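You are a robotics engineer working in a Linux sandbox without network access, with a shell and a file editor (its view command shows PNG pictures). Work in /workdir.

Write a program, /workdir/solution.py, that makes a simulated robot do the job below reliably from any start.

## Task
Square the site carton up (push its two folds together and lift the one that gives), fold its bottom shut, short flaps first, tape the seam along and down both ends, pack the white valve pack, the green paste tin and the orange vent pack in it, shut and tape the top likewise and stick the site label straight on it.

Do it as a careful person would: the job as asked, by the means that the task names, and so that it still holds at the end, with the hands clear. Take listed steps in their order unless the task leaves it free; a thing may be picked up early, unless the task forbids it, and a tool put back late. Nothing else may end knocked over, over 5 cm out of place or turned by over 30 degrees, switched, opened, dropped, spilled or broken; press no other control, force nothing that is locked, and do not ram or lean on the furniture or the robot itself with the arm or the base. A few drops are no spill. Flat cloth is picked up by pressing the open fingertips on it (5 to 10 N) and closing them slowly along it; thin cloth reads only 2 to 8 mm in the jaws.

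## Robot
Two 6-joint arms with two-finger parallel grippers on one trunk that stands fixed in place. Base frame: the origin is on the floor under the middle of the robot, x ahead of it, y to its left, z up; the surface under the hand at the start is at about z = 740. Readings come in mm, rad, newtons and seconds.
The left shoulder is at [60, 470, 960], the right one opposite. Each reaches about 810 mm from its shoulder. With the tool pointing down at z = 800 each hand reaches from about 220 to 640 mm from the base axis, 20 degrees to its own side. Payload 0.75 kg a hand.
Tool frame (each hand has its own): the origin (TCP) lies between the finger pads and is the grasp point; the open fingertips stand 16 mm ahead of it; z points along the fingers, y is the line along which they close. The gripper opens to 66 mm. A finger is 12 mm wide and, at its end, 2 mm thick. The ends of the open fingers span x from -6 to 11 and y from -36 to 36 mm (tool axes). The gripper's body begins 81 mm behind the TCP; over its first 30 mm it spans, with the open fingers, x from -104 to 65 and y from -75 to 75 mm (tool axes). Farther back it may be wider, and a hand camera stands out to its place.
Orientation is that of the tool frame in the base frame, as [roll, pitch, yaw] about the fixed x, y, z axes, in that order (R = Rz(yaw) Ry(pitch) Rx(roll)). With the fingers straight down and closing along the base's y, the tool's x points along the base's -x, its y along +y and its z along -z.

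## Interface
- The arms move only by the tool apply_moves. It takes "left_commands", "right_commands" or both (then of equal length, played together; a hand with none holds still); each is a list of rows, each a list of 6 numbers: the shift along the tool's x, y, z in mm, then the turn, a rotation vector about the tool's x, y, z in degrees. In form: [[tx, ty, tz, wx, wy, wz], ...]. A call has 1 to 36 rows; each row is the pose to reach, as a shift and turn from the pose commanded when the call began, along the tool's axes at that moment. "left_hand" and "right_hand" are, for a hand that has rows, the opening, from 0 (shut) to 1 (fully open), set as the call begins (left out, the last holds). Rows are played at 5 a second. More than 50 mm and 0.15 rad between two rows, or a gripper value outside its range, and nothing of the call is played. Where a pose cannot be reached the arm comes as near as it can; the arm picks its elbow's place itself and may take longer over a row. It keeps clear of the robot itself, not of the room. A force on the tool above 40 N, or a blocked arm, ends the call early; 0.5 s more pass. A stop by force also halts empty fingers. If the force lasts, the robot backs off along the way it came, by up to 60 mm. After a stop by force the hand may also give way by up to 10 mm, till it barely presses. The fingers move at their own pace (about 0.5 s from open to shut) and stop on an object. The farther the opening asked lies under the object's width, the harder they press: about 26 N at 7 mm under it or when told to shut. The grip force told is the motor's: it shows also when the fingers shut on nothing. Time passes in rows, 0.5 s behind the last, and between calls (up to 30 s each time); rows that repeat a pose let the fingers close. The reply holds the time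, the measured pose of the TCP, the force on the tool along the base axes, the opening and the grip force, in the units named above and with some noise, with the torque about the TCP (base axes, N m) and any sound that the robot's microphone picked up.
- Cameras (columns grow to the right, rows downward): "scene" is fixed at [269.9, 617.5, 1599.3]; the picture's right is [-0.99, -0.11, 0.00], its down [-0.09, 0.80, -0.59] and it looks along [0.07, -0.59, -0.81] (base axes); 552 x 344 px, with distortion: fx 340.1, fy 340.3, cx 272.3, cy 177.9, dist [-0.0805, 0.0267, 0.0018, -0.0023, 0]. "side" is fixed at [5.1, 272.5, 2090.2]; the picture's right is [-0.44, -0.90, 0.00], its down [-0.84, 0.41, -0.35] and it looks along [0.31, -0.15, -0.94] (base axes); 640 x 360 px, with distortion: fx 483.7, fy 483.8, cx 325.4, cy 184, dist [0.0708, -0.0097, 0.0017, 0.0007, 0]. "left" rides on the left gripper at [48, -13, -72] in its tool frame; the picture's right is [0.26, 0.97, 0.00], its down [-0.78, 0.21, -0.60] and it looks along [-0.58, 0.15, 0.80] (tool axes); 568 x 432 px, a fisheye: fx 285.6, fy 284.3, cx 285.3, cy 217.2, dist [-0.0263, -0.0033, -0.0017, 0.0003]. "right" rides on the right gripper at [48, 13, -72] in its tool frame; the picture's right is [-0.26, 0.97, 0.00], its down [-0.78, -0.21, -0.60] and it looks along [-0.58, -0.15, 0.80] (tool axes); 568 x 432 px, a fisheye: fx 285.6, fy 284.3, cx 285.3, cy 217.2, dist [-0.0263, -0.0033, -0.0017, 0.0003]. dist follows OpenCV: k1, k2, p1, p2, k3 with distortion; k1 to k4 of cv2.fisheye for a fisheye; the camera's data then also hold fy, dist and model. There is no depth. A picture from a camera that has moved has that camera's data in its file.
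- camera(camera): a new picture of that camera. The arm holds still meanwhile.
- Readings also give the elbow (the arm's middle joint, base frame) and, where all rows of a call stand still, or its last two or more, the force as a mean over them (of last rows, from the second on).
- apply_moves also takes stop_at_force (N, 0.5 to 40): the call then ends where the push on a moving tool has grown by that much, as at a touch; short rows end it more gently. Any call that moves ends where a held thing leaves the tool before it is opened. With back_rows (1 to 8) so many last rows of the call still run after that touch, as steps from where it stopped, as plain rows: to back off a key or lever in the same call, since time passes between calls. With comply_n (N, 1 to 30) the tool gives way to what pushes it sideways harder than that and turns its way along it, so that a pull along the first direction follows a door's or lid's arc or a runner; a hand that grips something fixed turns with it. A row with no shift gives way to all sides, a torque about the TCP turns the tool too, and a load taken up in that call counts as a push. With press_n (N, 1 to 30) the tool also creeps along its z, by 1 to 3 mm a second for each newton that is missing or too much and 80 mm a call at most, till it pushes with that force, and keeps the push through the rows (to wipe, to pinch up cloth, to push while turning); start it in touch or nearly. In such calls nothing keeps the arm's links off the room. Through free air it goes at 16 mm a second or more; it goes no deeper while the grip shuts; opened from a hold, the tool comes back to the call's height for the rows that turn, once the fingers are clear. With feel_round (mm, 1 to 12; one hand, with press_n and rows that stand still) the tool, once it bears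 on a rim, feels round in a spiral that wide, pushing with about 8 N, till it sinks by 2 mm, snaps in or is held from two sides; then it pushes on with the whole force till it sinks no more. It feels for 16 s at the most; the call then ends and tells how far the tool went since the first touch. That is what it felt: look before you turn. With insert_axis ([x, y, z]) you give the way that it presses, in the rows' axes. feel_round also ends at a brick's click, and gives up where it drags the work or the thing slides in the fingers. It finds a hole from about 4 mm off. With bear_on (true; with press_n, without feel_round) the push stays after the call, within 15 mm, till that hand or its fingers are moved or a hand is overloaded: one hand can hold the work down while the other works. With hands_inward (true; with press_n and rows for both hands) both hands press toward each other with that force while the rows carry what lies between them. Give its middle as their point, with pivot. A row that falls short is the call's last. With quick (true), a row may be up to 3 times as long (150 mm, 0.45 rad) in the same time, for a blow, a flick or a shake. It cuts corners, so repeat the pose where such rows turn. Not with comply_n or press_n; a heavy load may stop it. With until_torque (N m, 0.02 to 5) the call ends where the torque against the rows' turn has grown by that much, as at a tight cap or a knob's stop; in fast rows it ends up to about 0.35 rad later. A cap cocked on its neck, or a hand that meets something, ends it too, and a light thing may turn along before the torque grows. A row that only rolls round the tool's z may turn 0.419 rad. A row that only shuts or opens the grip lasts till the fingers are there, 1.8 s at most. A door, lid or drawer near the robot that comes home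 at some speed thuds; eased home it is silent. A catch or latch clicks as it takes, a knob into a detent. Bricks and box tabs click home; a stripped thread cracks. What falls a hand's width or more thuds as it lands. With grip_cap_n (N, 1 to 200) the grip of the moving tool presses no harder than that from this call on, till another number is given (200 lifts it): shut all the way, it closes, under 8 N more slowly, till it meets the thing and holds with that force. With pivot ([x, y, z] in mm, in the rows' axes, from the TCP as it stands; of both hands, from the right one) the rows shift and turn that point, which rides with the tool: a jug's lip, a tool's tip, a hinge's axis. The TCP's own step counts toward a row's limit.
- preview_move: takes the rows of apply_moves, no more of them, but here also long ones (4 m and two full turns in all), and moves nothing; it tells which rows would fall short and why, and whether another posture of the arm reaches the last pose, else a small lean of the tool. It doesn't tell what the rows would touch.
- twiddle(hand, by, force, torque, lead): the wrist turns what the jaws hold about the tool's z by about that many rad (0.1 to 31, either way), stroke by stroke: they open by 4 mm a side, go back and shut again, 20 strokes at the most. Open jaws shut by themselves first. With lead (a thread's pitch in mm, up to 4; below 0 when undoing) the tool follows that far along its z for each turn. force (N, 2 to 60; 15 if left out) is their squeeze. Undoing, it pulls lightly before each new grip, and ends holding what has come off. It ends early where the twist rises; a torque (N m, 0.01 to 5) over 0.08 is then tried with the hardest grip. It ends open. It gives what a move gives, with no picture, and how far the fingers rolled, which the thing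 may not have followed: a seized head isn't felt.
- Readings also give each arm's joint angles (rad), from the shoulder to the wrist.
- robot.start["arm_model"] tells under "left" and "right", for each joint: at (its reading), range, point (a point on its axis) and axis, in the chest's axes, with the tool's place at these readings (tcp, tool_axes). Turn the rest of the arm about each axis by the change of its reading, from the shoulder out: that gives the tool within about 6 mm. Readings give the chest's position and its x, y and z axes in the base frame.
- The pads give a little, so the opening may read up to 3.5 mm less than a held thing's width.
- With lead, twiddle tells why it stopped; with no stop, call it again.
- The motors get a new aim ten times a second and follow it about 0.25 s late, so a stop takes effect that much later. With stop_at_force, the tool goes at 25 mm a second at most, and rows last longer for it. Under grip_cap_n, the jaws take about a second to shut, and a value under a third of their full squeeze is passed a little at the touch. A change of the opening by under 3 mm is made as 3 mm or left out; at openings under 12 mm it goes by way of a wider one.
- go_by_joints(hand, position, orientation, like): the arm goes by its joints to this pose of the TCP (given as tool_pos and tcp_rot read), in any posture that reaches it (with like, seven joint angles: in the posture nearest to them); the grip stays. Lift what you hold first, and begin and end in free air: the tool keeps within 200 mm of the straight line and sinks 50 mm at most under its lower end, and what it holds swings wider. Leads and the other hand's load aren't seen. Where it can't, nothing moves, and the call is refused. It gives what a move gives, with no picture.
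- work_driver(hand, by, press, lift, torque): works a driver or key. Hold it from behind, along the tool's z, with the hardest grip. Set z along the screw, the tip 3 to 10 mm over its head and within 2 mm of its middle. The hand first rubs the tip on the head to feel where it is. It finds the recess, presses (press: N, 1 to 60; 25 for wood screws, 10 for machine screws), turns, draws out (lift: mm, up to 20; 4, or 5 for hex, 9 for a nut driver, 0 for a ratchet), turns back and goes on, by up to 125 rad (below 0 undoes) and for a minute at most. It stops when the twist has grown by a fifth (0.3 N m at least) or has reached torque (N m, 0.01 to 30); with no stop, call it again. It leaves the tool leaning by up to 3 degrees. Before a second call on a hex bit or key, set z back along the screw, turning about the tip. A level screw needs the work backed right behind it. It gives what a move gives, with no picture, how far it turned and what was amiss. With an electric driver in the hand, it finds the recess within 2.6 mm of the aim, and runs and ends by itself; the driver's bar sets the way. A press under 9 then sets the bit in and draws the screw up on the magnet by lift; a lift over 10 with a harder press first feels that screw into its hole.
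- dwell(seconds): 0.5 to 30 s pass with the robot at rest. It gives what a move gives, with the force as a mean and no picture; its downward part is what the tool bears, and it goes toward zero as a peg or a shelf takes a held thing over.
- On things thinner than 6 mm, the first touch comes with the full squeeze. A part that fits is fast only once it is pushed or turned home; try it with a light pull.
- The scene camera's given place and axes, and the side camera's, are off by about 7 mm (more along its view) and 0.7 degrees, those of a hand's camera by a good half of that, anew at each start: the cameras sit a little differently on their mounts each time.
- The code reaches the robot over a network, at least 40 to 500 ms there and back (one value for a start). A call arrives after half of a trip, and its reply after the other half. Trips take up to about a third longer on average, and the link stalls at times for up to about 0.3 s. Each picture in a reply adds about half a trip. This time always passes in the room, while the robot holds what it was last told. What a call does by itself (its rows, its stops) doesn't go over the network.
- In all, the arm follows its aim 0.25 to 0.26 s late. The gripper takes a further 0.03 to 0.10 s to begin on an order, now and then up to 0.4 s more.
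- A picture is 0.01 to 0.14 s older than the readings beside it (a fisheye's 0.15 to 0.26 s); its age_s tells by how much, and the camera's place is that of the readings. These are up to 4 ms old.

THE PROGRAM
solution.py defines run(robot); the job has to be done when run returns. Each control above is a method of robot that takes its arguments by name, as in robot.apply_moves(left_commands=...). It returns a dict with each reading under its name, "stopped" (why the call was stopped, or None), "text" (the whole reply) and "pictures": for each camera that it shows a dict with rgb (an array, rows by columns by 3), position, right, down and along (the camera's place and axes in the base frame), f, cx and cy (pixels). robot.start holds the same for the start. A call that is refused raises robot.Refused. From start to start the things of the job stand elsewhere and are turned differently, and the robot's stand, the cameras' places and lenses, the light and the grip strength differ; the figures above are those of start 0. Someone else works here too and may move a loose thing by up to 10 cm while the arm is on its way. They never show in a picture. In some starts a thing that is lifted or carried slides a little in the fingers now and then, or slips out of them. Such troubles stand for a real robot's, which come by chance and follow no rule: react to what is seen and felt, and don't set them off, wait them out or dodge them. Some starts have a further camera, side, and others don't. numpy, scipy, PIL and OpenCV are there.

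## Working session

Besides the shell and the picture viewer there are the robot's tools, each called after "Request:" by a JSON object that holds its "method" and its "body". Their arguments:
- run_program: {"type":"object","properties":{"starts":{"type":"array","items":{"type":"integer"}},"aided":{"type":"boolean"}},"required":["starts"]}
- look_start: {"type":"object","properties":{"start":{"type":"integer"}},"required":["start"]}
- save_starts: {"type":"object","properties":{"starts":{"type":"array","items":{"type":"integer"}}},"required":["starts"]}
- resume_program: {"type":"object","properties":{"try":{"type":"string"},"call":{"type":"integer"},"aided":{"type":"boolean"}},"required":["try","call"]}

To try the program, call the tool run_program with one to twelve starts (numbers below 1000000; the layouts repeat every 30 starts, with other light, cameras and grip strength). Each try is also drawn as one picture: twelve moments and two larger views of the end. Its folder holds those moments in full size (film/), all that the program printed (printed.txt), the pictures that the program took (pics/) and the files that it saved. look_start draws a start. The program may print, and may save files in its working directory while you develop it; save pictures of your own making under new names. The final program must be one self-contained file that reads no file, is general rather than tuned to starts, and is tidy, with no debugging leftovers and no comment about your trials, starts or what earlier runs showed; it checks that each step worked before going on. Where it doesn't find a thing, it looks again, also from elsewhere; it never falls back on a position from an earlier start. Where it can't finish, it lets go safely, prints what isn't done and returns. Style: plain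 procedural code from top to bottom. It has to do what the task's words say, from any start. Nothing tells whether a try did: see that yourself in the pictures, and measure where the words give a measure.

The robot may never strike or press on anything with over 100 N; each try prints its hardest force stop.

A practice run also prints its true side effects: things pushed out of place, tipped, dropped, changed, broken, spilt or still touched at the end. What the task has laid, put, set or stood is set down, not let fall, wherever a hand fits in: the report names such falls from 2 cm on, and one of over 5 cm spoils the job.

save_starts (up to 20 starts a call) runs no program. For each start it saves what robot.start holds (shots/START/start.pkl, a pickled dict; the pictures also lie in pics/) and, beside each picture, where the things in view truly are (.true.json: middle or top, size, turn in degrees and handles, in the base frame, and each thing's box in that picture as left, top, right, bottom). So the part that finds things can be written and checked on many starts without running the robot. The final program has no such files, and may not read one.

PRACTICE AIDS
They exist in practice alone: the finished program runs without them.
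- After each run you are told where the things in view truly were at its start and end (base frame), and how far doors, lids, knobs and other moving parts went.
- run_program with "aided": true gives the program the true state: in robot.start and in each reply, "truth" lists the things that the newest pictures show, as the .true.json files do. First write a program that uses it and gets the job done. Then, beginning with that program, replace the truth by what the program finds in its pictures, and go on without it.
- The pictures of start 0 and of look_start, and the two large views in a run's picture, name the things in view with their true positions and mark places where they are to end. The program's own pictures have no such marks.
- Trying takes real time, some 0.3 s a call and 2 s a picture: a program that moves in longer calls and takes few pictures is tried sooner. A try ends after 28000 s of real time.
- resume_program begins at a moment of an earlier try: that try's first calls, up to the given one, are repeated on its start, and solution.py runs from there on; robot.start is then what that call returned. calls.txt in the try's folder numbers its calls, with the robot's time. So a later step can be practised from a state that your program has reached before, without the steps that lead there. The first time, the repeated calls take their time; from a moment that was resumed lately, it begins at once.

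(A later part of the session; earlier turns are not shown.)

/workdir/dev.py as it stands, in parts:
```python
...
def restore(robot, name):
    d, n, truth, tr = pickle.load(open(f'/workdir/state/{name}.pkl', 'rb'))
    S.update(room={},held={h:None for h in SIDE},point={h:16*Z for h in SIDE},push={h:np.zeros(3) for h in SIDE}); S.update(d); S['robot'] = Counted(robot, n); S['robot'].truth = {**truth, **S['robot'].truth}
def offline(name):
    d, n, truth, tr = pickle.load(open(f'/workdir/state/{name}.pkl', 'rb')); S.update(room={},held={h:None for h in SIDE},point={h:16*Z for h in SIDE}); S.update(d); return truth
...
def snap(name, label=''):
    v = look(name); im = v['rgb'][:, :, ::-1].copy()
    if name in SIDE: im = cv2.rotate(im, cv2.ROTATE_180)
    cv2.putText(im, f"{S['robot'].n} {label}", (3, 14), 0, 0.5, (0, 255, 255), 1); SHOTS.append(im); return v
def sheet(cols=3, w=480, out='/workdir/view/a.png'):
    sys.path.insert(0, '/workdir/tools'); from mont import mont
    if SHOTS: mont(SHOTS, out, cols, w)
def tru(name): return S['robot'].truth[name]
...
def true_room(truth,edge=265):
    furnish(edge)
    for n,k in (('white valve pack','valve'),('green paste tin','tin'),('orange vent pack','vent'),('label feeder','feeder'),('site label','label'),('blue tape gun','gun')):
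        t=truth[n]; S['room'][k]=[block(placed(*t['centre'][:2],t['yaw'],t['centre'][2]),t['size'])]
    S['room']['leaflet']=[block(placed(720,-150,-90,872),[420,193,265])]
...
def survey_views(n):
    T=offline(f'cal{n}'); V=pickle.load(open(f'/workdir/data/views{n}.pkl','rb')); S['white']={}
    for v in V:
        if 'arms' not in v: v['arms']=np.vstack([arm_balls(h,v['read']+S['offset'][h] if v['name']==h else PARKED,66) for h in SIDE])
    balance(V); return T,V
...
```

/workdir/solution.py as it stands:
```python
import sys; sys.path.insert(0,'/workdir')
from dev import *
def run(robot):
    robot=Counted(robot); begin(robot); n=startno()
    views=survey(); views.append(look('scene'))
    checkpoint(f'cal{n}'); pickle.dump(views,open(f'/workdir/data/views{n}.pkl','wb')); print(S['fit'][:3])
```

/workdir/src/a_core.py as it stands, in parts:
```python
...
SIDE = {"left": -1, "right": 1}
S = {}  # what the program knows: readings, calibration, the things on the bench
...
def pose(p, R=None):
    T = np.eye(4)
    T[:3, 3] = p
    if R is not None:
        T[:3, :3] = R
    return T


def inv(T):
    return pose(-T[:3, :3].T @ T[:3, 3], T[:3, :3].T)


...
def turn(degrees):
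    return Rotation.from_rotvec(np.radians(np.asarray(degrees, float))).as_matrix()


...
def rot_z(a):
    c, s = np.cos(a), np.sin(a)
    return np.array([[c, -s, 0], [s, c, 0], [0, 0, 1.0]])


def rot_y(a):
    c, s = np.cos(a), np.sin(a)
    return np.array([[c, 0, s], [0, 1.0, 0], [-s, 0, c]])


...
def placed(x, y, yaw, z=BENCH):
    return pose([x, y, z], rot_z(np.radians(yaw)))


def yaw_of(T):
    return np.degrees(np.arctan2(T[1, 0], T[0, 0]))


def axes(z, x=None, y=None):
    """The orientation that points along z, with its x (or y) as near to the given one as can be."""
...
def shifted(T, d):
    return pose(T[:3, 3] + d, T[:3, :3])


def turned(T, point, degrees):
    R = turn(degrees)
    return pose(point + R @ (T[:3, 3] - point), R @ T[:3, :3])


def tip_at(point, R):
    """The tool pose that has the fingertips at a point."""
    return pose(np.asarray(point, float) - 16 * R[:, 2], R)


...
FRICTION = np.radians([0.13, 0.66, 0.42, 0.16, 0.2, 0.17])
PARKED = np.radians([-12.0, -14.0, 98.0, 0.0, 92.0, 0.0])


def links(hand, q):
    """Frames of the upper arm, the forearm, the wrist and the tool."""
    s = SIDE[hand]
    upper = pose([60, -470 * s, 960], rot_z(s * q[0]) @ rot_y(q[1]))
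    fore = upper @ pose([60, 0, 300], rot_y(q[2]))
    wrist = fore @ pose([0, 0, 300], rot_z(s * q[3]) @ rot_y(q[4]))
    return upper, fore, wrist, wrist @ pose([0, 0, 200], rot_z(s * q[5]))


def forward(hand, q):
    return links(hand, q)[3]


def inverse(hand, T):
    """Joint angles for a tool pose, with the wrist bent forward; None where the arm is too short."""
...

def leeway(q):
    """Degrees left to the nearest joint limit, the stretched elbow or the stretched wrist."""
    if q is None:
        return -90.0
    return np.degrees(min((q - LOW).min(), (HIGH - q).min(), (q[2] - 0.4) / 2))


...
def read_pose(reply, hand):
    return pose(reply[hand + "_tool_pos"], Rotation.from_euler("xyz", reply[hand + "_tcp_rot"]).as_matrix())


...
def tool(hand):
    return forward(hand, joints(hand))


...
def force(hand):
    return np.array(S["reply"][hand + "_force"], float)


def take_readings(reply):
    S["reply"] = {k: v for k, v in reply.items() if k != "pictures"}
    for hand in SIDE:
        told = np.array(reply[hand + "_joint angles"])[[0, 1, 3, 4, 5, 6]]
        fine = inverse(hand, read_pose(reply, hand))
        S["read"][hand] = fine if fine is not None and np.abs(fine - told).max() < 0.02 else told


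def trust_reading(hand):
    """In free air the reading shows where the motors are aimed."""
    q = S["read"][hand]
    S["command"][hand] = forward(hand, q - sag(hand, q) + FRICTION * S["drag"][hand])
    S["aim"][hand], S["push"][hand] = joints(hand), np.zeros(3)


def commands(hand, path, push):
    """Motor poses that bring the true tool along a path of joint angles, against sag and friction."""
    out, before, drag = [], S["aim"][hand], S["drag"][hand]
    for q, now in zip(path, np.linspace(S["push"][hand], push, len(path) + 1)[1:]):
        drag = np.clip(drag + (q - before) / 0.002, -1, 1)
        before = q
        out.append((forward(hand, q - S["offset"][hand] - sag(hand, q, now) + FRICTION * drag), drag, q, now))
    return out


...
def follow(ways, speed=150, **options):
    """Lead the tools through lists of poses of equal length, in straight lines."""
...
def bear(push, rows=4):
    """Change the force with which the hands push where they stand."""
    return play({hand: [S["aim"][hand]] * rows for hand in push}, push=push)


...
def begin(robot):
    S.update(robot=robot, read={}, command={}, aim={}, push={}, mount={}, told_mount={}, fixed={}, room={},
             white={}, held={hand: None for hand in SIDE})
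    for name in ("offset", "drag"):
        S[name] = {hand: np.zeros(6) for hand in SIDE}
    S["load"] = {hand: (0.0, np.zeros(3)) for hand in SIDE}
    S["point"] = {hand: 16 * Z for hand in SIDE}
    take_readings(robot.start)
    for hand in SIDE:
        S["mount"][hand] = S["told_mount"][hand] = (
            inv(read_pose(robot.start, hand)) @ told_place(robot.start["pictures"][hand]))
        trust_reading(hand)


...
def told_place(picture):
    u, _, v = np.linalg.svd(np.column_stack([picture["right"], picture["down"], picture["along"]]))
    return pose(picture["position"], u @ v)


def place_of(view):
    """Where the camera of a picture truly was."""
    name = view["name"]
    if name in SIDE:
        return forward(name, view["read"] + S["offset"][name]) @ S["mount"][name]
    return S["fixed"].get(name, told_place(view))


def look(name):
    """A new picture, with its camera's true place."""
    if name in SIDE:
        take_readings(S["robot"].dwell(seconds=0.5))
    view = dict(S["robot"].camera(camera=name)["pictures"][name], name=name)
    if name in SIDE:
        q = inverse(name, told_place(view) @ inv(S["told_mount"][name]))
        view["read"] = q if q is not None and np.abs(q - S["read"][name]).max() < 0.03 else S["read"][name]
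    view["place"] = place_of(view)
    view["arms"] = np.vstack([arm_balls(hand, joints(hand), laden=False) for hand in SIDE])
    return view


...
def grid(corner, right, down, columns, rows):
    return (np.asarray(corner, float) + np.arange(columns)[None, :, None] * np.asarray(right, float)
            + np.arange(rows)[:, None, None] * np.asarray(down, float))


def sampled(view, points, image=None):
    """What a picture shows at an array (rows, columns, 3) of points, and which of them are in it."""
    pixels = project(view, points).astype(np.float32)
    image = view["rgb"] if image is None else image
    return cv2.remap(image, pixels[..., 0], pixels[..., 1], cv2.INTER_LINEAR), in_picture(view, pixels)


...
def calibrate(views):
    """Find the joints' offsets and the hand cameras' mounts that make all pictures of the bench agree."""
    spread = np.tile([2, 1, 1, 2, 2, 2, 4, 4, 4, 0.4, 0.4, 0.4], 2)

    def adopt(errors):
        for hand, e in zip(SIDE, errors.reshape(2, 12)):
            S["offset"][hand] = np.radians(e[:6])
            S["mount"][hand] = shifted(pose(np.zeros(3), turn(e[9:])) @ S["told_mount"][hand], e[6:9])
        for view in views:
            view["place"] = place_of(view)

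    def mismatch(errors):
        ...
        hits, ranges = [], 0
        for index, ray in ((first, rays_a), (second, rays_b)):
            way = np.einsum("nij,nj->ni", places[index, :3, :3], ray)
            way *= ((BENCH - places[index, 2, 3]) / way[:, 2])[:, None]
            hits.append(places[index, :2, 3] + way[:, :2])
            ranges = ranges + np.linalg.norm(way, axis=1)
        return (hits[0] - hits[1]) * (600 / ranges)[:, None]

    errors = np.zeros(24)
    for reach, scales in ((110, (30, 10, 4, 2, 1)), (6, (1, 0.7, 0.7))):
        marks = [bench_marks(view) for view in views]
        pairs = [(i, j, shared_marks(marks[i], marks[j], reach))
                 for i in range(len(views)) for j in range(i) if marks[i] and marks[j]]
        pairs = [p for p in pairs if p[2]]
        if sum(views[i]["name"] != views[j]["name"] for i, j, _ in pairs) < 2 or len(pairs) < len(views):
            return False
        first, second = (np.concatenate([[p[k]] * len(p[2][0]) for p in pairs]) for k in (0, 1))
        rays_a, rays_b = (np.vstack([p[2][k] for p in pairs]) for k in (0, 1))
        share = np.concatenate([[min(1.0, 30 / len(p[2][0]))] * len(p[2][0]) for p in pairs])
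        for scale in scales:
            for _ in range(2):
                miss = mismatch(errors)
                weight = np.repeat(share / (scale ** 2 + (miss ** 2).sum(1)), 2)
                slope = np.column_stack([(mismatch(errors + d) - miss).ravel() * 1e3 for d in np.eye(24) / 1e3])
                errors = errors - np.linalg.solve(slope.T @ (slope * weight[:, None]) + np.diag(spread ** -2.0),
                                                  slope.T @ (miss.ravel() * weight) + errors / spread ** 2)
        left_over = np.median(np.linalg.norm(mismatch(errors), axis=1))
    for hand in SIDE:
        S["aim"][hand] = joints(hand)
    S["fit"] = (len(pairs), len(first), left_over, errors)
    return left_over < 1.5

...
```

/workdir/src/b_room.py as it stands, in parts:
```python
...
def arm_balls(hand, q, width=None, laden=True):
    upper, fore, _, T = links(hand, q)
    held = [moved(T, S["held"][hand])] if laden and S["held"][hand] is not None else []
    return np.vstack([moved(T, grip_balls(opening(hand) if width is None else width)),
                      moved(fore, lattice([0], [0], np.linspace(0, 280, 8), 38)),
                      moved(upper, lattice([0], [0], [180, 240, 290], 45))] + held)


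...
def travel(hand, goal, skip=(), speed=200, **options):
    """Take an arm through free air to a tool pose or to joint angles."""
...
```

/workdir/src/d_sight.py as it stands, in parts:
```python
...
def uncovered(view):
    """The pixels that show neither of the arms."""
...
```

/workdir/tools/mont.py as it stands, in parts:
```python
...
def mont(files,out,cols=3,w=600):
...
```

```bash
cd /workdir && for f in 013 014 025 028 034; do echo "#### $f"; cat runs/${f}_start4/solution.py; done
```

```text
#### 013
import sys; sys.path.insert(0,'/workdir')
from dev import *
def run(robot):
    restore(robot,'cal4'); tip=tip_at
    RL=lambda t:axes([0,-sind(t),-cosd(t)],x=-X); RR=lambda t:axes([0,sind(t),-cosd(t)],x=-X)
    P=lambda f:{'left':-f*Y,'right':f*Y}
    x=395; ok=False
    swing({'left':inverse('left',tip([x,50,850],RL(30))),'right':inverse('right',tip([x,-348,850],RR(0)))},grip={'left':0,'right':0})
    for tl,zl,tr,zr in ((33,741,0,742),(33,741,25,748),(28,742,10,748),(33,742.5,25,750)):
        S['robot'].camera(camera='scene'); y0=tru('site carton')['centre'][1]+110
        L1=tip([x,y0+12,zl+1.5],RL(tl)); R1=tip([x,y0-382,zr],RR(tr))
        follow({'left':[L1],'right':[R1]},80); settle({'left':L1,'right':R1},1)
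        follow({'left':[tip([x,y0+2,zl],RL(tl))],'right':[tip([x,y0-372,zr],RR(tr))]},15,push=P(0)); bear(P(6))
        tips=lambda:(at(tool('left'),16*Z)-[0,y0,0],at(tool('right'),16*Z)-[0,y0-370,0])
        print('variant',tl,zl,tr,zr,*tips())
        follow({'right':[tip([x,y0-371,zr+30],RR(tr))]},25,push=P(6))
        for f in (6,12,18,24):
            if f>6 and bear(P(f)): break
            S['robot'].camera(camera='right'); print(f,*tips(),carton_truth()[:50])
            if tru('site carton left wall')['now']>6: ok=True; break
        if ok: break
        bear(P(5)); follow({'right':[tip([x,y0-371,zr],RR(tr))]},25,push=P(5)); bear(P(0))
        follow({'left':[shifted(L1,[0,8,25])],'right':[shifted(R1,[0,-5,25])]},60)
    snap('scene'); snap('left')
    def arc(a0,a1,f):
        way=[]
        for a in np.linspace(a0,a1,8)[1:]:
            way.append(tip([x,y0-220-150*cosd(a),zr+150*sind(a)-min(a/4,12)],RR(tr+min(a-12,50-tr))))
        follow({'right':way},40,push=P(f)); show('right',a1)
    if ok:
        bear(P(6))
        for a0,a1,f in((12,45,2),(45,85,1)):
            arc(a0,a1,f); snap('scene',a1); print(carton_truth())
        follow({'right':[shifted(tool('right'),[0,-90,20])]},40); snap('scene'); print(carton_truth())
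        S['robot'].dwell(seconds=15); snap('right'); print(carton_truth())
    checkpoint('sq4')
    sheet()
#### 014
import sys; sys.path.insert(0,'/workdir')
from dev import *
def run(robot):
    restore(robot,'sq4'); tip=tip_at
    def C():
        t=tru('site carton'); return placed(*t['centre'][:2],t['yaw'])
    def ang():
        S['robot'].camera(camera='scene'); print('   ',carton_truth()[:90]); return tru('site carton left wall')['now']
    def V(Cn,th,w=24,back=0,tilt=None):
        u=Cn[:3,0]; corner=at(Cn,[110+150*cosd(th),0,3.5+150*sind(th)])
        b=-u*cosd(th/2)-Z*sind(th/2)
        corner=corner-b*3.5/sind(th/2)*0.8
        t=min(90-th/2,60) if tilt is None else tilt
        return tip(corner+b*((w/2)/np.tan(np.radians(th/2))-back),axes(-u*sind(t)-Z*cosd(t),x=-Cn[:3,1])),b
    Cn=C(); th=29
    T,b=V(Cn,th,back=70); follow({'right':[T]},80,grip={'right':24})
    T,b=V(Cn,th,back=22); follow({'right':[T]},40); show('right'); snap('scene')
    Cn=shifted(Cn,[0,8,0])
    follow({'right':[V(Cn,a,back=max(0,(60-a)*0.6))[0] for a in np.linspace(35,80,8)]},40,push={'right':3*V(Cn,80)[1]}); show('right'); ang(); snap('scene')
    bear({'right':-5*Z+1*Y})
    follow({'left':[shifted(tool('left'),[0,15,10]),shifted(tool('left'),[-60,90,190])]},80); ang(); Cn=C()
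    for top in (110,140,168):
        a0=tru('site carton left wall')['now']
        follow({'right':[V(Cn,a)[0] for a in np.linspace(a0,top,8)[1:]]},40,push={'right':-4*Z}); show('right',top); a=ang(); snap('scene',top)
        back=max(top-65,72)
        follow({'right':[V(Cn,a)[0] for a in np.linspace(top,back,8)[1:]]},40,push={'right':-3*Z}); show('right',back); a=ang(); Cn=C()
    follow({'right':[shifted(tool('right'),[0,-80,60])]},40); ang(); snap('scene')
    S['robot'].dwell(seconds=15); ang()
    checkpoint('ov4')
    sheet()
#### 025
import sys; sys.path.insert(0,'/workdir')
from plan1 import *
def run(robot):
    restore(robot,'ov4'); true_room(S['robot'].truth); hand='right'
    K,b,t=state('start'); S['room']['carton']=carton_blocks(K,b,t)
    r=plan_up(K,placed(390,-165,-35,BENCH+STILTS)); entry,carry=r[5:]
    travel(hand,entry[0],grip={hand:36}); settle({hand:entry[0]}); follow({hand:entry[1:]},50); settle({hand:entry[-1]}); snap('right')
    print(set_grip(hand,0,4)); state('pinched')
    for k,W in enumerate(carry[1:-1]):
        follow({hand:[W]},90 if k<5 else 25)
        if k in (0,2,4,5): state(k); snap('scene'); show('right')
    set_grip(hand,30); follow({hand:[carry[-1]]},60)
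    K,b,t=state('standing'); snap('scene')
    checkpoint('up4')
    sheet(3,500)
#### 028
import sys; sys.path.insert(0,'/workdir')
from plan2 import *
def run(robot):
    restore(robot,'up4'); h='right'
    for side,lean,sg,u in((2,-15,-1,-30),(0,15,1,30)):
        K,b,t=state('start'); S['room']['carton']=carton_blocks(K,b,t)
        F=lambda a,tilt,r,w: finger_on(K,side,a,tilt,r,w,lean,sg,u)
        P=F(0,0,52,3.5); travel(h,backed(P,50),grip={h:40}); follow({h:[P]},60); settle({h:P}); print('w',set_grip(h,0,4)); state('pinched',['side'])
        follow({h:[F(a,a,52,3.5) for a in np.linspace(0,53,7)]},70); state('at 53',['side']); show(h)
        if side==2: snap('scene')
        for a,tilt,w in((57,42,11),(62,30,19),(72,15,28),(90,0,34)):
            follow({h:[F(a,tilt,52,w)]},60,grip={h:w}); state(f'at {a}',['side'])
        show(h)
        if side==2: snap('scene')
        for top in((90,115,135,150) if side==2 else (140,)):
            r=lambda a:np.interp(a,[90,150],[52,42])
            follow({h:[F(a,0,r(a),34) for a in np.linspace(90,top,4)]},50); state(f'at {top}',['side']); show(h)
            follow({h:[F(a,0,r(a),34) for a in np.linspace(top,top-62,4)]},50); state('  released',['side'])
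            if side==2 and top<150: follow({h:[F(a,0,r(a),34) for a in np.linspace(top-62,90,4)]},50)
        follow({h:[shifted(tool(h),100*Z)]},80); state('clear'); snap('scene')
    S['robot'].dwell(seconds=20); state('later')
    checkpoint('sh4')
    sheet(2,552)
#### 034
import sys; sys.path.insert(0,'/workdir')
from plan6 import *
def run(robot):
    restore(robot,'sh4'); L,R='left','right'
    K,b,t=state('start'); S['room']['carton']=carton_blocks(K,b,t)
    E=lambda a,back=0: end_pinch(K,1,a,20,-1,back=back); W=lambda h: wedge(K,h,8,2)
    travel(R,W(50),grip={R:66}); travel(L,E(0,55),grip={L:36}); follow({L:[E(0)]},60); settle({R:W(50),L:E(0)}); print(set_grip(L,0,4)); state('pinched',['side'])
    for h in(10,-5,-15,-25):
        follow({R:[W(h)]},40); K2,b,t=state(f'wedge {h}',['side']); show(R)
        if min(b[0],b[2])>90: break
    snap('scene')
    if min(b[0],b[2])<85: sheet(2,552); return
    follow({L:[E(a) for a in(12,25,38)]},50); state('rolled 38',['side']); snap('scene')
    set_grip(R,44); state('R closed',['side']); follow({R:[W(90)]},80)
    follow({L:[E(a) for a in(50,62)]},50); K2,b,t=state('rolled 62',['side']); S['room']['carton']=carton_blocks(K2,b,t); K=K2
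    sg=max((1,-1),key=lambda sg:-finger_on(K,3,0,0,58,38,0,sg)[:3,0]@K[:3,0]); u=10*(hinge(K,3)[:3,0]@K[:3,0])
    F=lambda a: finger_on(K,3,a,0,58,38,0,sg,u); P=shifted(F(0),-16*K[:3,1])
    travel(R,shifted(P,45*Z),grip={R:38}); follow({R:[P]},60)
    for A in((0,15,30),(45,55,66)):
        follow({R:[F(a) for a in A]},50); state(f'R {A[-1]}',['side'])
    snap('scene'); set_grip(L,14); follow({L:[backed(tool(L),55)]},50); state('L out',['side'])
    follow({R:[F(78),F(90)]},40); bear({R:-6*Z}); K,b,t=state('R 90',['side']); S['room']['carton']=carton_blocks(K,b,t); show(R)
    travel(L,Lhold(K,-70,45,-1,dz=25),grip={L:36}); follow({L:[Lhold(K,-70,45,-1)]},40); bear({L:-8*Z}); state('L across',['side']); show(L)
    follow({R:[shifted(tool(R),60*Z)]},60); K,b,t=state('R off'); snap('scene'); show(L)
    checkpoint('lg4')
    sheet(2,552)
```

```bash
cd /workdir && for f in 035 038 043; do echo "#### $f"; cat runs/${f}_start4/solution.py; done; echo "### pack"; cat runs/pack048.py
```

```text
#### 035
import sys; sys.path.insert(0,'/workdir')
from plan7 import *
def run(robot):
    restore(robot,'lg4'); L,R='left','right'
    K,b,t=state('start'); S['room']['carton']=carton_blocks(K,b,t); G=gunpose()
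    g=S['grasp']=grasp(45,x=-58,z=-6); T=G@g
    travel(R,shifted(T,60*Z),grip={R:50}); follow({R:[T]},50); settle({R:T},1); print(set_grip(R,0,5))
    S['load'][R]=(4.0,at(inv(g),[15,-5,0])); follow({R:[shifted(T,80*Z)]},40); del S['room']['gun']
    S['held'][R]=moved(inv(g),GUN)
    travel(R,seam_pose(K,-20,75,30)@g,speed=120); G=slip('upright'); g=S['grasp']=inv(G)@tool(R); S['held'][R]=moved(inv(g),GUN); S['point'][R]=at(inv(g),[141,-50,0])
    K,b,t=state('ready'); checkpoint('tp4'); f=K[:3,0]
    W=lambda s,p,lift=0: seam_pose(K,s,p,lift)@g
    def rep(l):
        G=gun_true(); K2,b,t=state(l,['side']); print('    roller in K',at(inv(K2)@G,[141,-50,0]),'F',force(R))
    follow({R:[W(-70,75,15)]},50); settle({R:W(-70,75,15)}); rep('off wall')
    follow({R:[W(-70,75)]},20,push={R:0*Z}); bear({R:-4*f}); rep('on wall'); snap('scene')
    follow({R:[W(-22,72)]},25,push={R:-4*f}); rep('up'); snap('scene')
    follow({R:[W(s,70) for s in(-15,-10,-5,0,5)]},25,push={R:-6*Z}); rep('edge')
    follow({R:[W(100,62)]},30,push={R:-7*Z}); rep('top'); snap('scene'); snap('side'); snap('left'); snap('right')
    checkpoint('tq4')
    sheet(2,552)
#### 038
import sys; sys.path.insert(0,'/workdir')
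from plan7 import *
def run(robot):
    restore(robot,'tp4'); L,R='left','right'
    K,b,t=state('start'); S['room']['carton']=carton_blocks(K,b,t); g=S['grasp']; f=K[:3,0]; O=0*Z
    def go(s,p,F,speed=25,**k): follow({R:[flexed(K,s,p,F,g,**k)]},speed,push={R:F})
    def rep(l):
        G=gun_true(); S['robot'].camera(camera='side'); K2,b,t,e=carton_pose(); print(l,'roller',at(inv(K2)@G,[141,-50,0]),'pitch %.1f'%np.degrees(np.arctan2(-G[2,0],G[2,1])),'w',opening(R),'arm',at(inv(K)@tool(R)@inv(g),[141,-50,0]),'K',(K2-K)[:3,3],'%.1f'%(yaw_of(K2)-yaw_of(K)))
    bear({L:-15*Z})
    go(-85,92,O,50,lift=15); go(-85,92,O); go(-85,92,-6*f,10); rep('far wall')
    go(-22,92,-6*f); rep('up')
    go(-10,88,-4.5*f-4.5*Z,10); go(0,85,-7*Z,10); rep('edge')
    go(100,62,-7*Z); rep('top')
    bear({L:0*Z}); follow({L:[shifted(tool(L),15*Z-20*f)]},60)
    T=K@tip_at([0,55,HEIGHT/2+4],axes([0,-sind(58),-cosd(58)],x=Z))
    travel(L,shifted(T,30*Z),grip={L:36}); follow({L:[T]},40); bear({L:-15*Z})
    go(180,50,-7*Z); go(220,32,-7*Z); rep('near edge'); checkpoint('tr4')
    go(227,30,-7*Z,dx=-6); rep('over 6')
    go(227,30,-7*Z,dx=-12); rep('over 12')
    go(252,30,6.5*f,15); rep('near wall')
    go(312,28,6.5*f); rep('down'); snap('scene')
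    go(312,28,O,10); rep('eased'); go(312,28,O,lift=25); rep('away')
    bear({L:0*Z}); follow({L:[shifted(tool(L),40*Z)]},60)
    follow({R:[shifted(tool(R),[0,-60,130])]},80)
    T=placed(419,-481,10,769)@g; travel(R,shifted(T,60*Z),speed=120); follow({R:[shifted(T,3*Z)]},40); set_grip(R,50); S['held'][R]=None; S['load'][R]=(0,Z); S['point'][R]=16*Z
    follow({R:[backed(T,80)]},80); K,b,t=state('gun back')
    travel(L,look_from(L,at(K,[-113,0,20]),K[:3,:3]@[1,-0.3,-0.6],230)); snap('left'); travel(L,PARKED)
    for way in([-0.5,0.8,-0.6],[-0.3,0.8,-0.8],[-0.25,0.9,-0.3]):
        q=look_from(R,at(K,[113,0,20]),K[:3,:3]@way,260)
        if q is not None and margin(R,[forward(R,q)])>10: travel(R,q); snap('right'); break
    snap('scene'); checkpoint('tt4')
    sheet(2,552)
#### 043
import sys; sys.path.insert(0,'/workdir')
from plan8 import *
def run(robot):
    restore(robot,'vz4'); L,R='left','right'
    K,b,t=state('start')
    P=lambda K,lift=5:{R:[on_edge(K,1,15,1,44,lift)],L:[on_edge(K,-1,10,-1,44,lift,skew=18)]}
    sq=lambda K,F=8: {R:-F*K[:3,:3]@DIAG,L:F*K[:3,:3]@DIAG}
    follow(P(K),30,push=sq(K,0)); bear(sq(K),5); K1=placed(400,-140,-38,867)
    for W in(shifted(K,20*Z),shifted(K1,20*Z),K1): follow(P(W),50,push=sq(W))
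    bear(sq(K1,0)); follow(P(K1,55),50); K,b,t=state('turned'); true_room(S['robot'].truth); S['room']['leaflet']=[block(placed(830,-190,-90,872),[420,193,265])]; S['room']['carton']=carton_blocks(K,b,t)
    Ks=flip_way(K,1,-10); P={h:flip_hand(h,Ks) for h in(R,L)}; print(P[R][:4],P[L][:4]); P={h:P[h][4] for h in P}
    for h in P: travel(h,P[h][0],grip={h:44})
    follow({h:[P[h][1]] for h in P},40,push=sq(K,0)); bear(sq(K),5); state('squeezed')
    for k in range(1,9):
        follow({h:[P[h][k+1]] for h in P},90 if k<8 else 30,push=sq(Ks[k]))
        if k in(2,4,6,7,8):
            S['robot'].camera(camera='side'); snap('scene') if k in(4,7) else S['robot'].camera(camera='scene'); print(k,'off',gap(Ks[k],carton_pose()[0]))
    bear(sq(Ks[-1],0),5); follow({h:[P[h][-1]] for h in P},50); K,b,t=state('down'); S['room']['carton']=carton_blocks(K,b,t); travel(L,PARKED); checkpoint('fl4')
    K=K@pose(0*Z,turn(180*X)); K1=placed(400,-130,-40,BENCH+HEIGHT/2)
    if abs(wrap(yaw_of(K)+40))>90: K1=K1@pose(0*Z,turn(180*Z))
    r=plan_shift(K,K1); print(r[:4]); P=r[4]
    travel(R,P[0],grip={R:36}); follow({R:P[1:2]},50); print('w',set_grip(R,0,4))
    follow({R:P[2:-1]},70); state('shifted'); set_grip(R,30); follow({R:P[-1:]},80); state('free'); snap('scene'); snap('right')
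    checkpoint('fm4'); sheet(2,480)
### pack
import sys; sys.path.insert(0,'/workdir')
from plan9 import *
L,R='left','right'
def upright():
    K,b,t=state('')
    K=K@pose(0*Z,turn(180*X)); t=[t[0],t[3],t[2],t[1]]
    if abs(wrap(yaw_of(K)+70))>90: K=K@pose(0*Z,turn(180*Z)); t=t[2:]+t[:2]
    S['room']['carton']=carton_blocks(K,t,[90]*4); return K,t
def shift(K,K1,up=True):
    r=plan_shift(K,K1); print(r[:4]); P=r[4]
    travel(R,P[0],grip={R:36}); follow({R:P[1:2]},50); print('w',set_grip(R,0,4,grip_cap_n=200))
    follow({R:P[2:-1] if up else [shifted(p,-13*Z) for p in P[2:-2]]+[P[-2]]},70); set_grip(R,30); follow({R:P[-1:]},80); return upright()
def take(hand,n,T):
    travel(hand,backed(T,60),grip={hand:66}); settle({hand:backed(T,60)}); snap(hand,n); follow({hand:[T]},50); settle({hand:T},1)
    print(n,'w',set_grip(hand,0,8,grip_cap_n=10),S['reply'][hand+'_finger_force']); G=tpose(n); g=inv(G)@tool(hand); del S['room'][n]
    S['held'][hand]=moved(inv(g),lattice([-25,0,25],[0],[0],24))
    follow({hand:[shifted(T,30*Z)]},50); S['robot'].camera(camera=hand); print('  lifted',tru(NAMES[n]),'expected',(tool(hand)@inv(g))[:3,3]); return g
def run(robot):
    restore(robot,'pk4'); K,t=upright()
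    for n,e in(('valve',-1),('tin',1),('vent',0)):
        S['robot'].camera(camera='scene'); G=tpose(n); c=38*(sind(t[2])-sind(t[0]))
        a=max((margin(L,[backed(G@pack_grip(n,a),60),G@pack_grip(n,a)],[n],66),a) for a in(range(0,360,30) if n=='tin' else(0,180)))[1]
        g=take(L,n,G@pack_grip(n,a)); A=pose(0*Z,turn(a*Z)); g1=inv(A)@g; print('  g',g1[:3,3],pack_grip(n)[:3,3])
        B=lambda x,dz,ky=30,tilt=0:stowed(K,n,x,ky-g1[0,3],dz,tilt)@g1
        def rep(l):
            K2,_=upright(); print('  ',l,'tool',at(inv(K2),tool(L)[:3,3]),'item',at(inv(K2),tpose(n)[:3,3]),'err',at(inv(K2),tpose(n)[:3,3])-at(inv(K2)@tool(L),inv(g)[:3,3]),tru(NAMES[n])['tilt'],force(L))
        travel(L,B(c,185,18),speed=150); settle({L:B(c,185,18)}); rep('above')
        follow({L:[B(c,110,20),B(c,48)]},60); settle({L:B(c,48)}); rep('in')
        follow({L:[B(16*e,30,30,22*e),B(16*e,5,30,22*e)]},40); rep('down')
        set_grip(L,66); S['held'][L]=None
        follow({L:[B(16*e,35,30,22*e),B(c,60),B(c,185)]},60); K,t=upright(); snap(L); print('  all',[np.r_[at(inv(K),tpose(m)[:3,3]),yaw_of(inv(K)@tpose(m))] for m in GOODS])
    travel(L,PARKED); checkpoint('pl4')
    K,t=shift(K,placed(407,-130,-40,BENCH+HEIGHT/2),False); snap(R)
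    checkpoint('pm4'); del SHOTS[0:6:2]; sheet(4,400)
```

```bash
cd /workdir && cat tools/mont.py tools/layouts.py && python tools/layouts.py | head -50; cat shots/4/pics/*scene.true.json | head -c 5000
```

```text
import sys,cv2,numpy as np
def mont(files,out,cols=3,w=600):
    ims=[]
    for f in files:
        im=cv2.imread(f) if isinstance(f,str) else f
        if im is None: continue
        h=int(im.shape[0]*w/im.shape[1])
        im=cv2.resize(im,(w,h),interpolation=cv2.INTER_CUBIC if w>im.shape[1] else cv2.INTER_AREA)
        if isinstance(f,str): cv2.putText(im,f[-34:],(3,14),0,0.45,(0,255,255),1)
        ims.append(im)
    H=max(i.shape[0] for i in ims)
    rows=(len(ims)+cols-1)//cols
    M=np.zeros((rows*H,cols*w,3),np.uint8)
    for k,im in enumerate(ims):
        r,c=divmod(k,cols); M[r*H:r*H+im.shape[0],c*w:(c+1)*w]=im
    cv2.imwrite(out,M)
if __name__=='__main__':
    mont(sys.argv[4:],sys.argv[1],int(sys.argv[2]),int(sys.argv[3]))
import json,glob,numpy as np
for s in range(30):
    T={}
    for f in glob.glob(f'/workdir/shots/{s}/pics/*.true.json'):
        for t in json.load(open(f))['things']: T[t['name']]=t
    def c(n): 
        t=T.get(n); return '%4d %4d %4d'%(*t['centre'][:2],t['yaw']) if t else '   -    -    -'
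    print('%2d'%s,'C',c('site carton'),'|F',c('label feeder'),'|G',c('blue tape gun'),'|v',c('white valve pack'),'|t',c('green paste tin')[:9],'|o',c('orange vent pack'),'|',[ (n,t['centre']) for n,t in T.items() if not any(k in n for k in('site carton','site label','feeder','gun','valve','tin','vent'))])
 0 C  462  -67 -129 |F  503  196 -122 |G  409 -432   14 |v  324  153  -93 |t  417  369 |o  303  369    7 | []
 1 C  291 -157  -75 |F  524  123  -79 |G    -    -    - |v  283  149  -95 |t  378  182 |o  307   47  -37 | []
 2 C  440 -182  -64 |F  578  113  -59 |G  469 -557   29 |v  422   49 -157 |t  297   72 |o  311  218   43 | []
 3 C  415   25  -90 |F    -    -    - |G    -    -    - |v  358  182  168 |t  583  135 |o  320  335  155 | []
 4 C  415  -75  -90 |F  556  150  -90 |G    -    -    - |v  558  272  -89 |t  315   92 |o  402  265 -163 | []
 5 C  423 -116  -94 |F  588  139  -76 |G    -    -    - |v  445  146   69 |t  532  293 |o  309  281 -130 | [('carton leaflet', [677.0, -189.0, 873.0])]
 6 C    -    -    - |F  606    0  -90 |G    -    -    - |v  357   89   55 |t  457  204 |o  562  146  -82 | []
 7 C  436 -106  -86 |F    -    -    - |G    -    -    - |v  322  173  131 |t  375  342 |o  455  257  -59 | []
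 8 C    -    -    - |F  656  100  -90 |G  519 -531   10 |v  437  188   77 |t  501   67 |o  617  264 -139 | []
 9 C    -    -    - |F  606    0  -90 |G  500 -558   17 |v  384   36  -36 |t  350  196 |o  520  145 -163 | []
10 C  465  -25  -90 |F  606  200  -90 |G    -    -    - |v  434  189  125 |t  552  355 |o  342  299   30 | []
11 C  305 -123  -92 |F  519  140  -72 |G  392 -494   24 |v  342  182 -178 |t  393  345 |o  323  102   90 | []
12 C  474 -156  -65 |F    -    -    - |G    -    -    - |v  567  278  -44 |t  476   77 |o  399  293  -46 | []
13 C  500 -203  -62 |F  530   34 -104 |G  573 -595   33 |v  391  -10 -180 |t  395  219 |o  404  119 -120 | []
14 C  454  -65  -72 |F  541  144  -89 |G    -    -    - |v  351  137 -166 |t  653  141 |o  382  225 -168 | []
15 C  480  -35  -77 |F  592  227 -106 |G    -    -    - |v  320  238  -82 |t  463  207 |o  469  373 -125 | []
16 C    -    -    - |F  506  114 -105 |G    -    -    - |v  326   12   38 |t  440  244 |o  324  177  -76 | []
17 C    -    -    - |F    -    -    - |G    -    -    - |v  378   62  140 |t  420  254 |o  485   51   91 | []
18 C    -    -    - |F  510  139  -95 |G    -    -    - |v  387  284   30 |t  644  158 |o  287   13   73 | []
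19 C  407 -155  -68 |F  553  101 -107 |G    -    -    - |v  381   52  103 |t  402  211 |o  307  237   20 | []
20 C  484 -257  -97 |F    -    -    - |G  490 -645    1 |v  382  -42   40 |t  369   67 |o  554  189  105 | [('carton leaflet', [762.0, -281.0, 873.0])]
21 C    -    -    - |F  508   16  -89 |G    -    -    - |v  362   57 -162 |t  528  188 |o  380  -46  -35 | []
22 C  465  -11  -86 |F  637  244  -64 |G    -    -    - |v  388  268   -6 |t  329  186 |o  463  163   26 | []
23 C    -    -    - |F    -    -    - |G    -    -    - |v  561  268   19 |t  420  130 |o  533  134   98 | []
24 C  411  -74  -96 |F  644  110  -71 |G  533 -461   20 |v  345  132  132 |t  542  369 |o  465  160 -108 | []
25 C  465 -125  -90 |F  606  100  -90 |G    -    -    - |v  349  205 -178 |t  459  198 |o  460   80  -95 | []
26 C  370 -166  -89 |F    -    -    - |G    -    -    - |v  347  199  116 |t  478  164 |o  313   22  -16 | []
27 C  462 -136  -61 |F  621   95  -97 |G    -    -    - |v  450  245  143 |t  616  226 |o  448   97 -103 | []
28 C  478 -103  -79 |F  576  162  -90 |G    -    -    - |v  352  208  106 |t  370  311 |o  330   81  -89 | []
29 C  327 -116  -74 |F  508  145  -84 |G  431 -430   11 |v  396  170  -94 |t  536  275 |o  300  186   26 | []
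{"time_s": 0.0, "things": [{"name": "site carton", "centre": [415.0, -75.0, 742.0], "size": [220.0, 101.0, 4.0], "yaw": -90.0, "tilt": 0, "foot_top_z": [740.0, 743.0]}, {"name": "white valve pack", "centre": [558.0, 272.0, 759.0], "size": [95.0, 48.0, 38.0], "yaw": -89.0, "tilt": 0, "foot_top_z": [740.0, 778.0], "box": [256, 86, 277, 103]}, {"name": "site carton inside", "top": [370.0, -75.0, 818.0], "size": [208.0, 138.0], "yaw": -90.0}, {"name": "green paste tin", "centre": [315.0, 92.0, 758.0], "size": [53.0, 53.0, 36.0], "yaw": 2.0, "tilt": 0, "foot_top_z": [740.0, 776.0], "box": [190, 149, 211, 172]}, {"name": "orange vent pack", "centre": [402.0, 265.0, 756.0], "size": [60.0, 42.0, 32.0], "yaw": -163.0, "tilt": 0, "foot_top_z": [740.0, 772.0], "box": [206, 102, 231, 124]}, {"name": "site label", "centre": [530.0, 150.0, 815.0], "size": [76.0, 114.0, 0.0], "yaw": -90.0, "tilt": 0, "foot_top_z": [814.0, 816.0], "box": [247, 103, 293, 129]}, {"name": "label feeder", "centre": [556.0, 150.0, 777.0], "size": [120.0, 118.0, 75.0], "yaw": -90.0, "tilt": 0, "foot_top_z": [740.0, 815.0], "box": [254, 97, 304, 150]}, {"name": "site carton left bottom flap", "centre": [330.0, -40.0, 748.0], "handles": [[300.0, -64.0, 749.0]], "moves": "turns", "axis": [0.0, -1.0, 0.03], "pivot": [368.0, -40.0, 748.0], "now": 0.0, "shut_open": [90.0, 0.0], "box": [197, 175, 237, 226]}, {"name": "site carton front bottom flap", "centre": [326.0, -75.0, 742.0], "handles": [[296.0, -39.0, 742.0]], "moves": "turns", "axis": [0.0, 1.0, 0.0], "pivot": [364.0, -75.0, 742.0], "now": 0.0, "shut_open": [90.0, 0.0], "box": [196, 182, 236, 228]}, {"name": "site carton back bottom flap", "centre": [326.0, -225.0, 751.0], "handles": [[296.0, -261.0, 751.0]], "moves": "turns", "axis": [0.0, -1.0, 0.0], "pivot":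 [364.0, -225.0, 751.0], "now": 0.0, "shut_open": [90.0, 0.0], "box": [205, 220, 259, 313]}, {"name": "site carton left wall", "centre": [415.0, -40.0, 748.0], "moves": "turns", "axis": [-1.0, 0.0, 0.0], "pivot": [415.0, -115.0, 749.0], "now": 2.0, "shut_open": [90.0, 0.0], "box": [224, 167, 273, 219]}, {"name": "site carton right bottom flap", "centre": [330.0, -260.0, 744.0], "handles": [[300.0, -236.0, 744.0]], "moves": "turns", "axis": [0.0, 1.0, -0.03], "pivot": [368.0, -260.0, 744.0], "now": -0.0, "shut_open": [90.0, 0.0], "box": [226, 302, 259, 313]}, {"name": "site carton back wall", "centre": [415.0, -225.0, 751.0], "moves": "turns", "axis": [-1.0, 0.0, 0.0], "pivot": [415.0, -335.0, 749.0], "now": 178.0, "shut_open": [90.0, 0.0], "box": [235, 209, 305, 304]}, {"name": "site carton right wall", "centre": [415.0, -260.0, 744.0], "moves": "turns", "axis": [-1.0, 0.0, 0.0], "pivot": [415.0, -185.0, 743.0], "now": 2.0, "shut_open": [90.0, 0.0], "box": [262, 292, 302, 304]}, {"name": "site carton left top flap", "centre": [500.0, -40.0, 748.0], "handles": [[530.0, -40.0, 748.0]], "moves": "turns", "axis": [0.0, 1.0, -0.03], "pivot": [462.0, -40.0, 748.0], "now": 0.0, "shut_open": [90.0, 0.0], "box": [258, 161, 302, 209]}, {"name": "site carton front top flap", "centre": [504.0, -75.0, 742.0], "handles": [[534.0, -75.0, 742.0]], "moves": "turns", "axis": [0.0, -1.0, 0.0], "pivot": [466.0, -75.0, 742.0], "now": 0.0, "shut_open": [90.0, 0.0], "box": [276, 162, 303, 210]}]}
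```

View /workdir/start0/pics/000_scene.png

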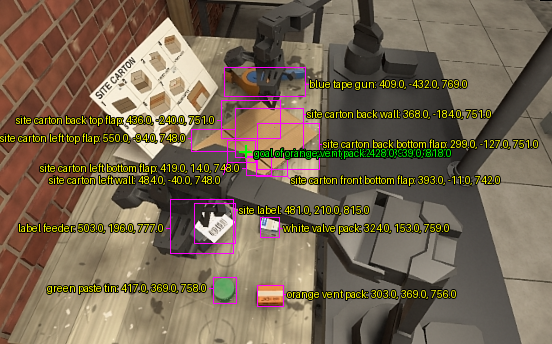

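```bash
cd /workdir && python - <<'E'
s=open('src/a_core.py').read()
def rep(a,b,n=1):
    global s
    assert s.count(a)>=1,a
    s=s.replace(a,b)
rep('''    upper = pose([60, -470 * s, 960], rot_z(s * q[0]) @ rot_y(q[1]))''','''    upper = S["shoulder"][hand] @ pose(np.zeros(3), rot_z(s * q[0]) @ rot_y(q[1]))''')
rep('''    s = SIDE[hand]
    w = T[:3, 3] - 200 * T[:3, 2] - [60, -470 * s, 960]
''','''    s, T = SIDE[hand], inv(S["shoulder"][hand]) @ T
    w = T[:3, 3] - 200 * T[:3, 2]
''')
rep('''PARKED = np.radians([-12.0, -14.0, 98.0, 0.0, 92.0, 0.0])
''','''PARKED = np.radians([-12.0, -14.0, 98.0, 0.0, 92.0, 0.0])
SHOULDER = {hand: pose([60, -470 * s, 960]) for hand, s in SIDE.items()}
''')
rep('''def leeway(q):''','''def to_motors(hand, q):
    """The tool pose that the robot itself reckons for some joint readings."""
    return SHOULDER[hand] @ inv(S["shoulder"][hand]) @ forward(hand, q)


def from_motors(hand, T):
    return inverse(hand, S["shoulder"][hand] @ inv(SHOULDER[hand]) @ T)


def leeway(q):''')
rep('fine = inverse(hand, read_pose(reply, hand))','fine = from_motors(hand, read_pose(reply, hand))')
rep('S["command"][hand] = forward(hand, q - sag','S["command"][hand] = to_motors(hand, q - sag')
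rep('out.append((forward(hand, q - S["offset"]','out.append((to_motors(hand, q - S["offset"]')
rep('q = inverse(name, told_place(view)','q = from_motors(name, told_place(view)')
rep('white={}, held=','white={}, shoulder=dict(SHOULDER), held=')
rep('''    """Find the joints' offsets and the hand cameras' mounts that make all pictures of the bench agree."""
    spread = np.tile([2, 1, 1, 2, 2, 2, 4, 4, 4, 0.4, 0.4, 0.4], 2)
''','''    """Find the errors of joints, hand cameras and shoulders that make all pictures of the bench agree."""
    spread = np.tile([1, 0.7, 0.5, 2, 1.5, 2.5, 4, 4, 4, 0.35, 0.35, 0.35, 2, 2.5, 2, 0.3, 0.5, 0.01], 2)
''')
rep('errors.reshape(2, 12)','errors.reshape(2, -1)')
rep('''turn(e[9:])) @ S["told_mount"][hand], e[6:9])
''','''turn(e[9:12])) @ S["told_mount"][hand], e[6:9])
            S["shoulder"][hand] = SHOULDER[hand] @ pose(e[12:15], turn(e[15:]))
''')
rep('errors = np.zeros(24)','errors = np.zeros(36)')
rep('np.eye(24)','np.eye(36)')
open('src/a_core.py','w').write(s)
d=open('dev.py').read()
d=d.replace("S.update(room={},held=","S.update(shoulder=dict(SHOULDER),white={},room={},held=")
open('dev.py','w').write(d)
E
cat > tools/recal.py <<'E'
"""recalibrate survey dumps with the current calibrate(); rewrites state/calN.pkl and data/viewsN.pkl"""
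import sys; sys.path.insert(0,'/workdir')
from dev import *
for n in map(int,sys.argv[1:]):
    d,c,T,tr=pickle.load(open(f'/workdir/state/cal{n}.pkl','rb')); offline(f'cal{n}')
    V=pickle.load(open(f'/workdir/data/views{n}.pkl','rb')); H=[v for v in V if v['name'] in SIDE]
    for h in SIDE: S['offset'][h]=np.zeros(6); S['mount'][h]=S['told_mount'][h]; S['shoulder'][h]=SHOULDER[h]
    for v in H: v['place']=place_of(v)
    t=time.time(); ok=calibrate(H); print(n,ok,S['fit'][:2],round(S['fit'][2],2),'%.0fs'%(time.time()-t),S['fit'][3].reshape(2,-1)[:,12:17].ravel())
    for v in V: v['arms']=np.vstack([arm_balls(h,v['read']+S['offset'][h] if v['name']==h else PARKED,66) for h in SIDE])
    d={k:v for k,v in S.items() if k not in('robot','views')}
    pickle.dump((d,c,T,tr),open(f'/workdir/state/cal{n}.pkl','wb')); pickle.dump(V,open(f'/workdir/data/views{n}.pkl','wb'))
E
cp state/cal4.pkl state/cal4_old.pkl; python tools/recal.py 0 1 2 4 6 8 13 16 21
```

```text
0 True (46, 2533) 0.5 9s [-0.2 -0.9 -0.3  0.3  0.6  0.2  0.9 -0.7  0.1  1. ]
1 True (54, 3370) 0.5 9s [ 0.5 -0.3 -0.2 -0.2  0.  -0.5  0.3 -1.  -0.1  0.1]
2 True (51, 3291) 0.53 10s [-0.  -1.1 -0.2 -0.1 -0.5  0.   1.1  1.4 -0.3 -1. ]
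4 True (49, 2980) 0.5 8s [-0.5 -0.5  0.2  0.1 -0.4  0.5  0.5  0.1  0.1 -0.1]
6 True (50, 2486) 0.51 12s [ 0.1 -0.9  0.   0.1  0.3 -0.1  0.9 -0.7 -0.1  0.1]
8 True (43, 2070) 0.41 8s [-0.4 -2.8  0.2  0.2 -0.2  0.4  2.8  0.8 -0.2 -0.8]
13 True (43, 2042) 0.45 9s [-0.1  0.8  0.   0.3 -0.3  0.1 -0.8  1.1  0.3 -0.3]
16 True (50, 3150) 0.4 9s [ 0.2 -1.8 -0.3  0.3  0.  -0.2  1.8 -0.9 -0.1  0.7]
21 True (46, 2489) 0.39 8s [ 0.1 -0.2  0.1  0.1  0.1 -0.1  0.2  0.7 -0.1  0. ]
```

```bash
cd /workdir && cat > /tmp/m.py <<'E'
import sys; sys.path.insert(0,'/workdir'); sys.path.insert(0,'/workdir/tools')
from dev import *
from mont import mont
ims=[]
for n in (0,1,8,13):
    T,V=survey_views(n)
    P=grid([950,600,BENCH+5],-2.5*Y,-2.5*X,560,330); st=[]
    for v in V[:14]:
        im,ins=sampled(v,P); ins&=sampled(v,P,uncovered(v))[0]>0; ins&=np.linalg.norm(P-v['place'][:3,3],axis=2)<2.0*(v['place'][2,3]-BENCH)
        im=im.astype(np.float32)/S['white'][v['name']]*150; im[~ins]=np.nan; st.append(im)
    m=np.nan_to_num(np.nanmedian(st,0)).clip(0,255).astype(np.uint8)[:,:,::-1].copy(); ims.append(m)
mont(ims,'/workdir/view/a.png',2,560)
E
python /tmp/m.py 2>&1 | grep -v -i warn
```

```text
  m=np.nan_to_num(np.nanmedian(st,0)).clip(0,255).astype(np.uint8)[:,:,::-1].copy(); ims.append(m)
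```

View /workdir/view/a.png

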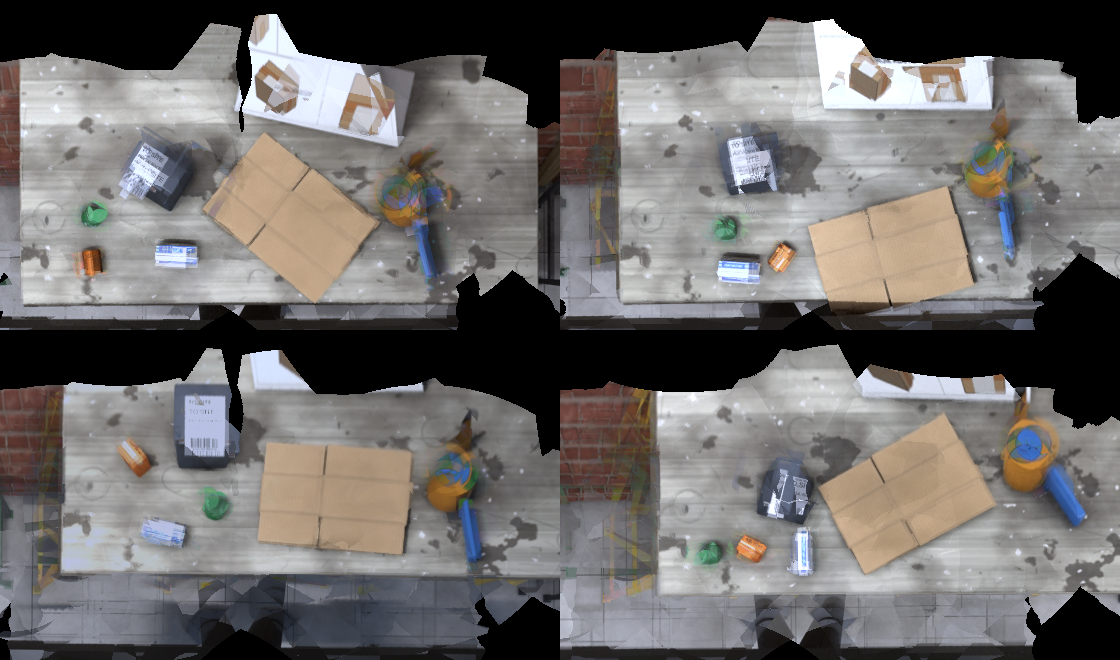

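```bash
cd /workdir
cat > solution.py <<'E'
import sys; sys.path.insert(0,'/workdir')
from dev import *
def run(robot):
    restore(robot,'cal4'); R='right'; true_room(S['robot'].truth,240)
    def C(l=''):
        S['robot'].camera(camera='scene'); S['robot'].camera(camera='side'); t=tru('site carton'); print(l,t['centre'],t['yaw'],t['tilt'],'tool',tool(R)[:3,3],'%.1f'%yaw_of(tool(R)),force(R)); return placed(*t['centre'][:2],t['yaw'])
    for u,v,N in((75,0,8),(185,0,8),(185,-88,8),(75,0,4)):
        Cn=C('start'); P=Cn@tip_at([u,v,9],axes(-Z,y=X)); P=P@pose(0*Z,turn(0*Z))
        if P[0,0]>0: P=P@pose(0*Z,turn(180*Z))
        travel(R,shifted(P,25*Z),grip={R:66}); follow({R:[P]},30,push={R:0*Z}); bear({R:-N*Z}); C(f'pressed {u} {v} {N}')
        follow({R:[shifted(P,[0,-30,0])]},30,push={R:-N*Z}); C(' y-30')
        Q=shifted(P,[-20,-30,0]); follow({R:[Q]},30,push={R:-N*Z}); C(' x-20')
        follow({R:[turned(Q,Q[:3,3],-12*Z)]},30,push={R:-N*Z}); C(' turn -12')
        follow({R:[Q]},30,push={R:-N*Z}); follow({R:[P]},30,push={R:-N*Z}); C(' back')
        bear({R:0*Z}); follow({R:[shifted(P,30*Z)]},60)
    snap('scene'); sheet(1,500)
E
```

```text
(no output)
```

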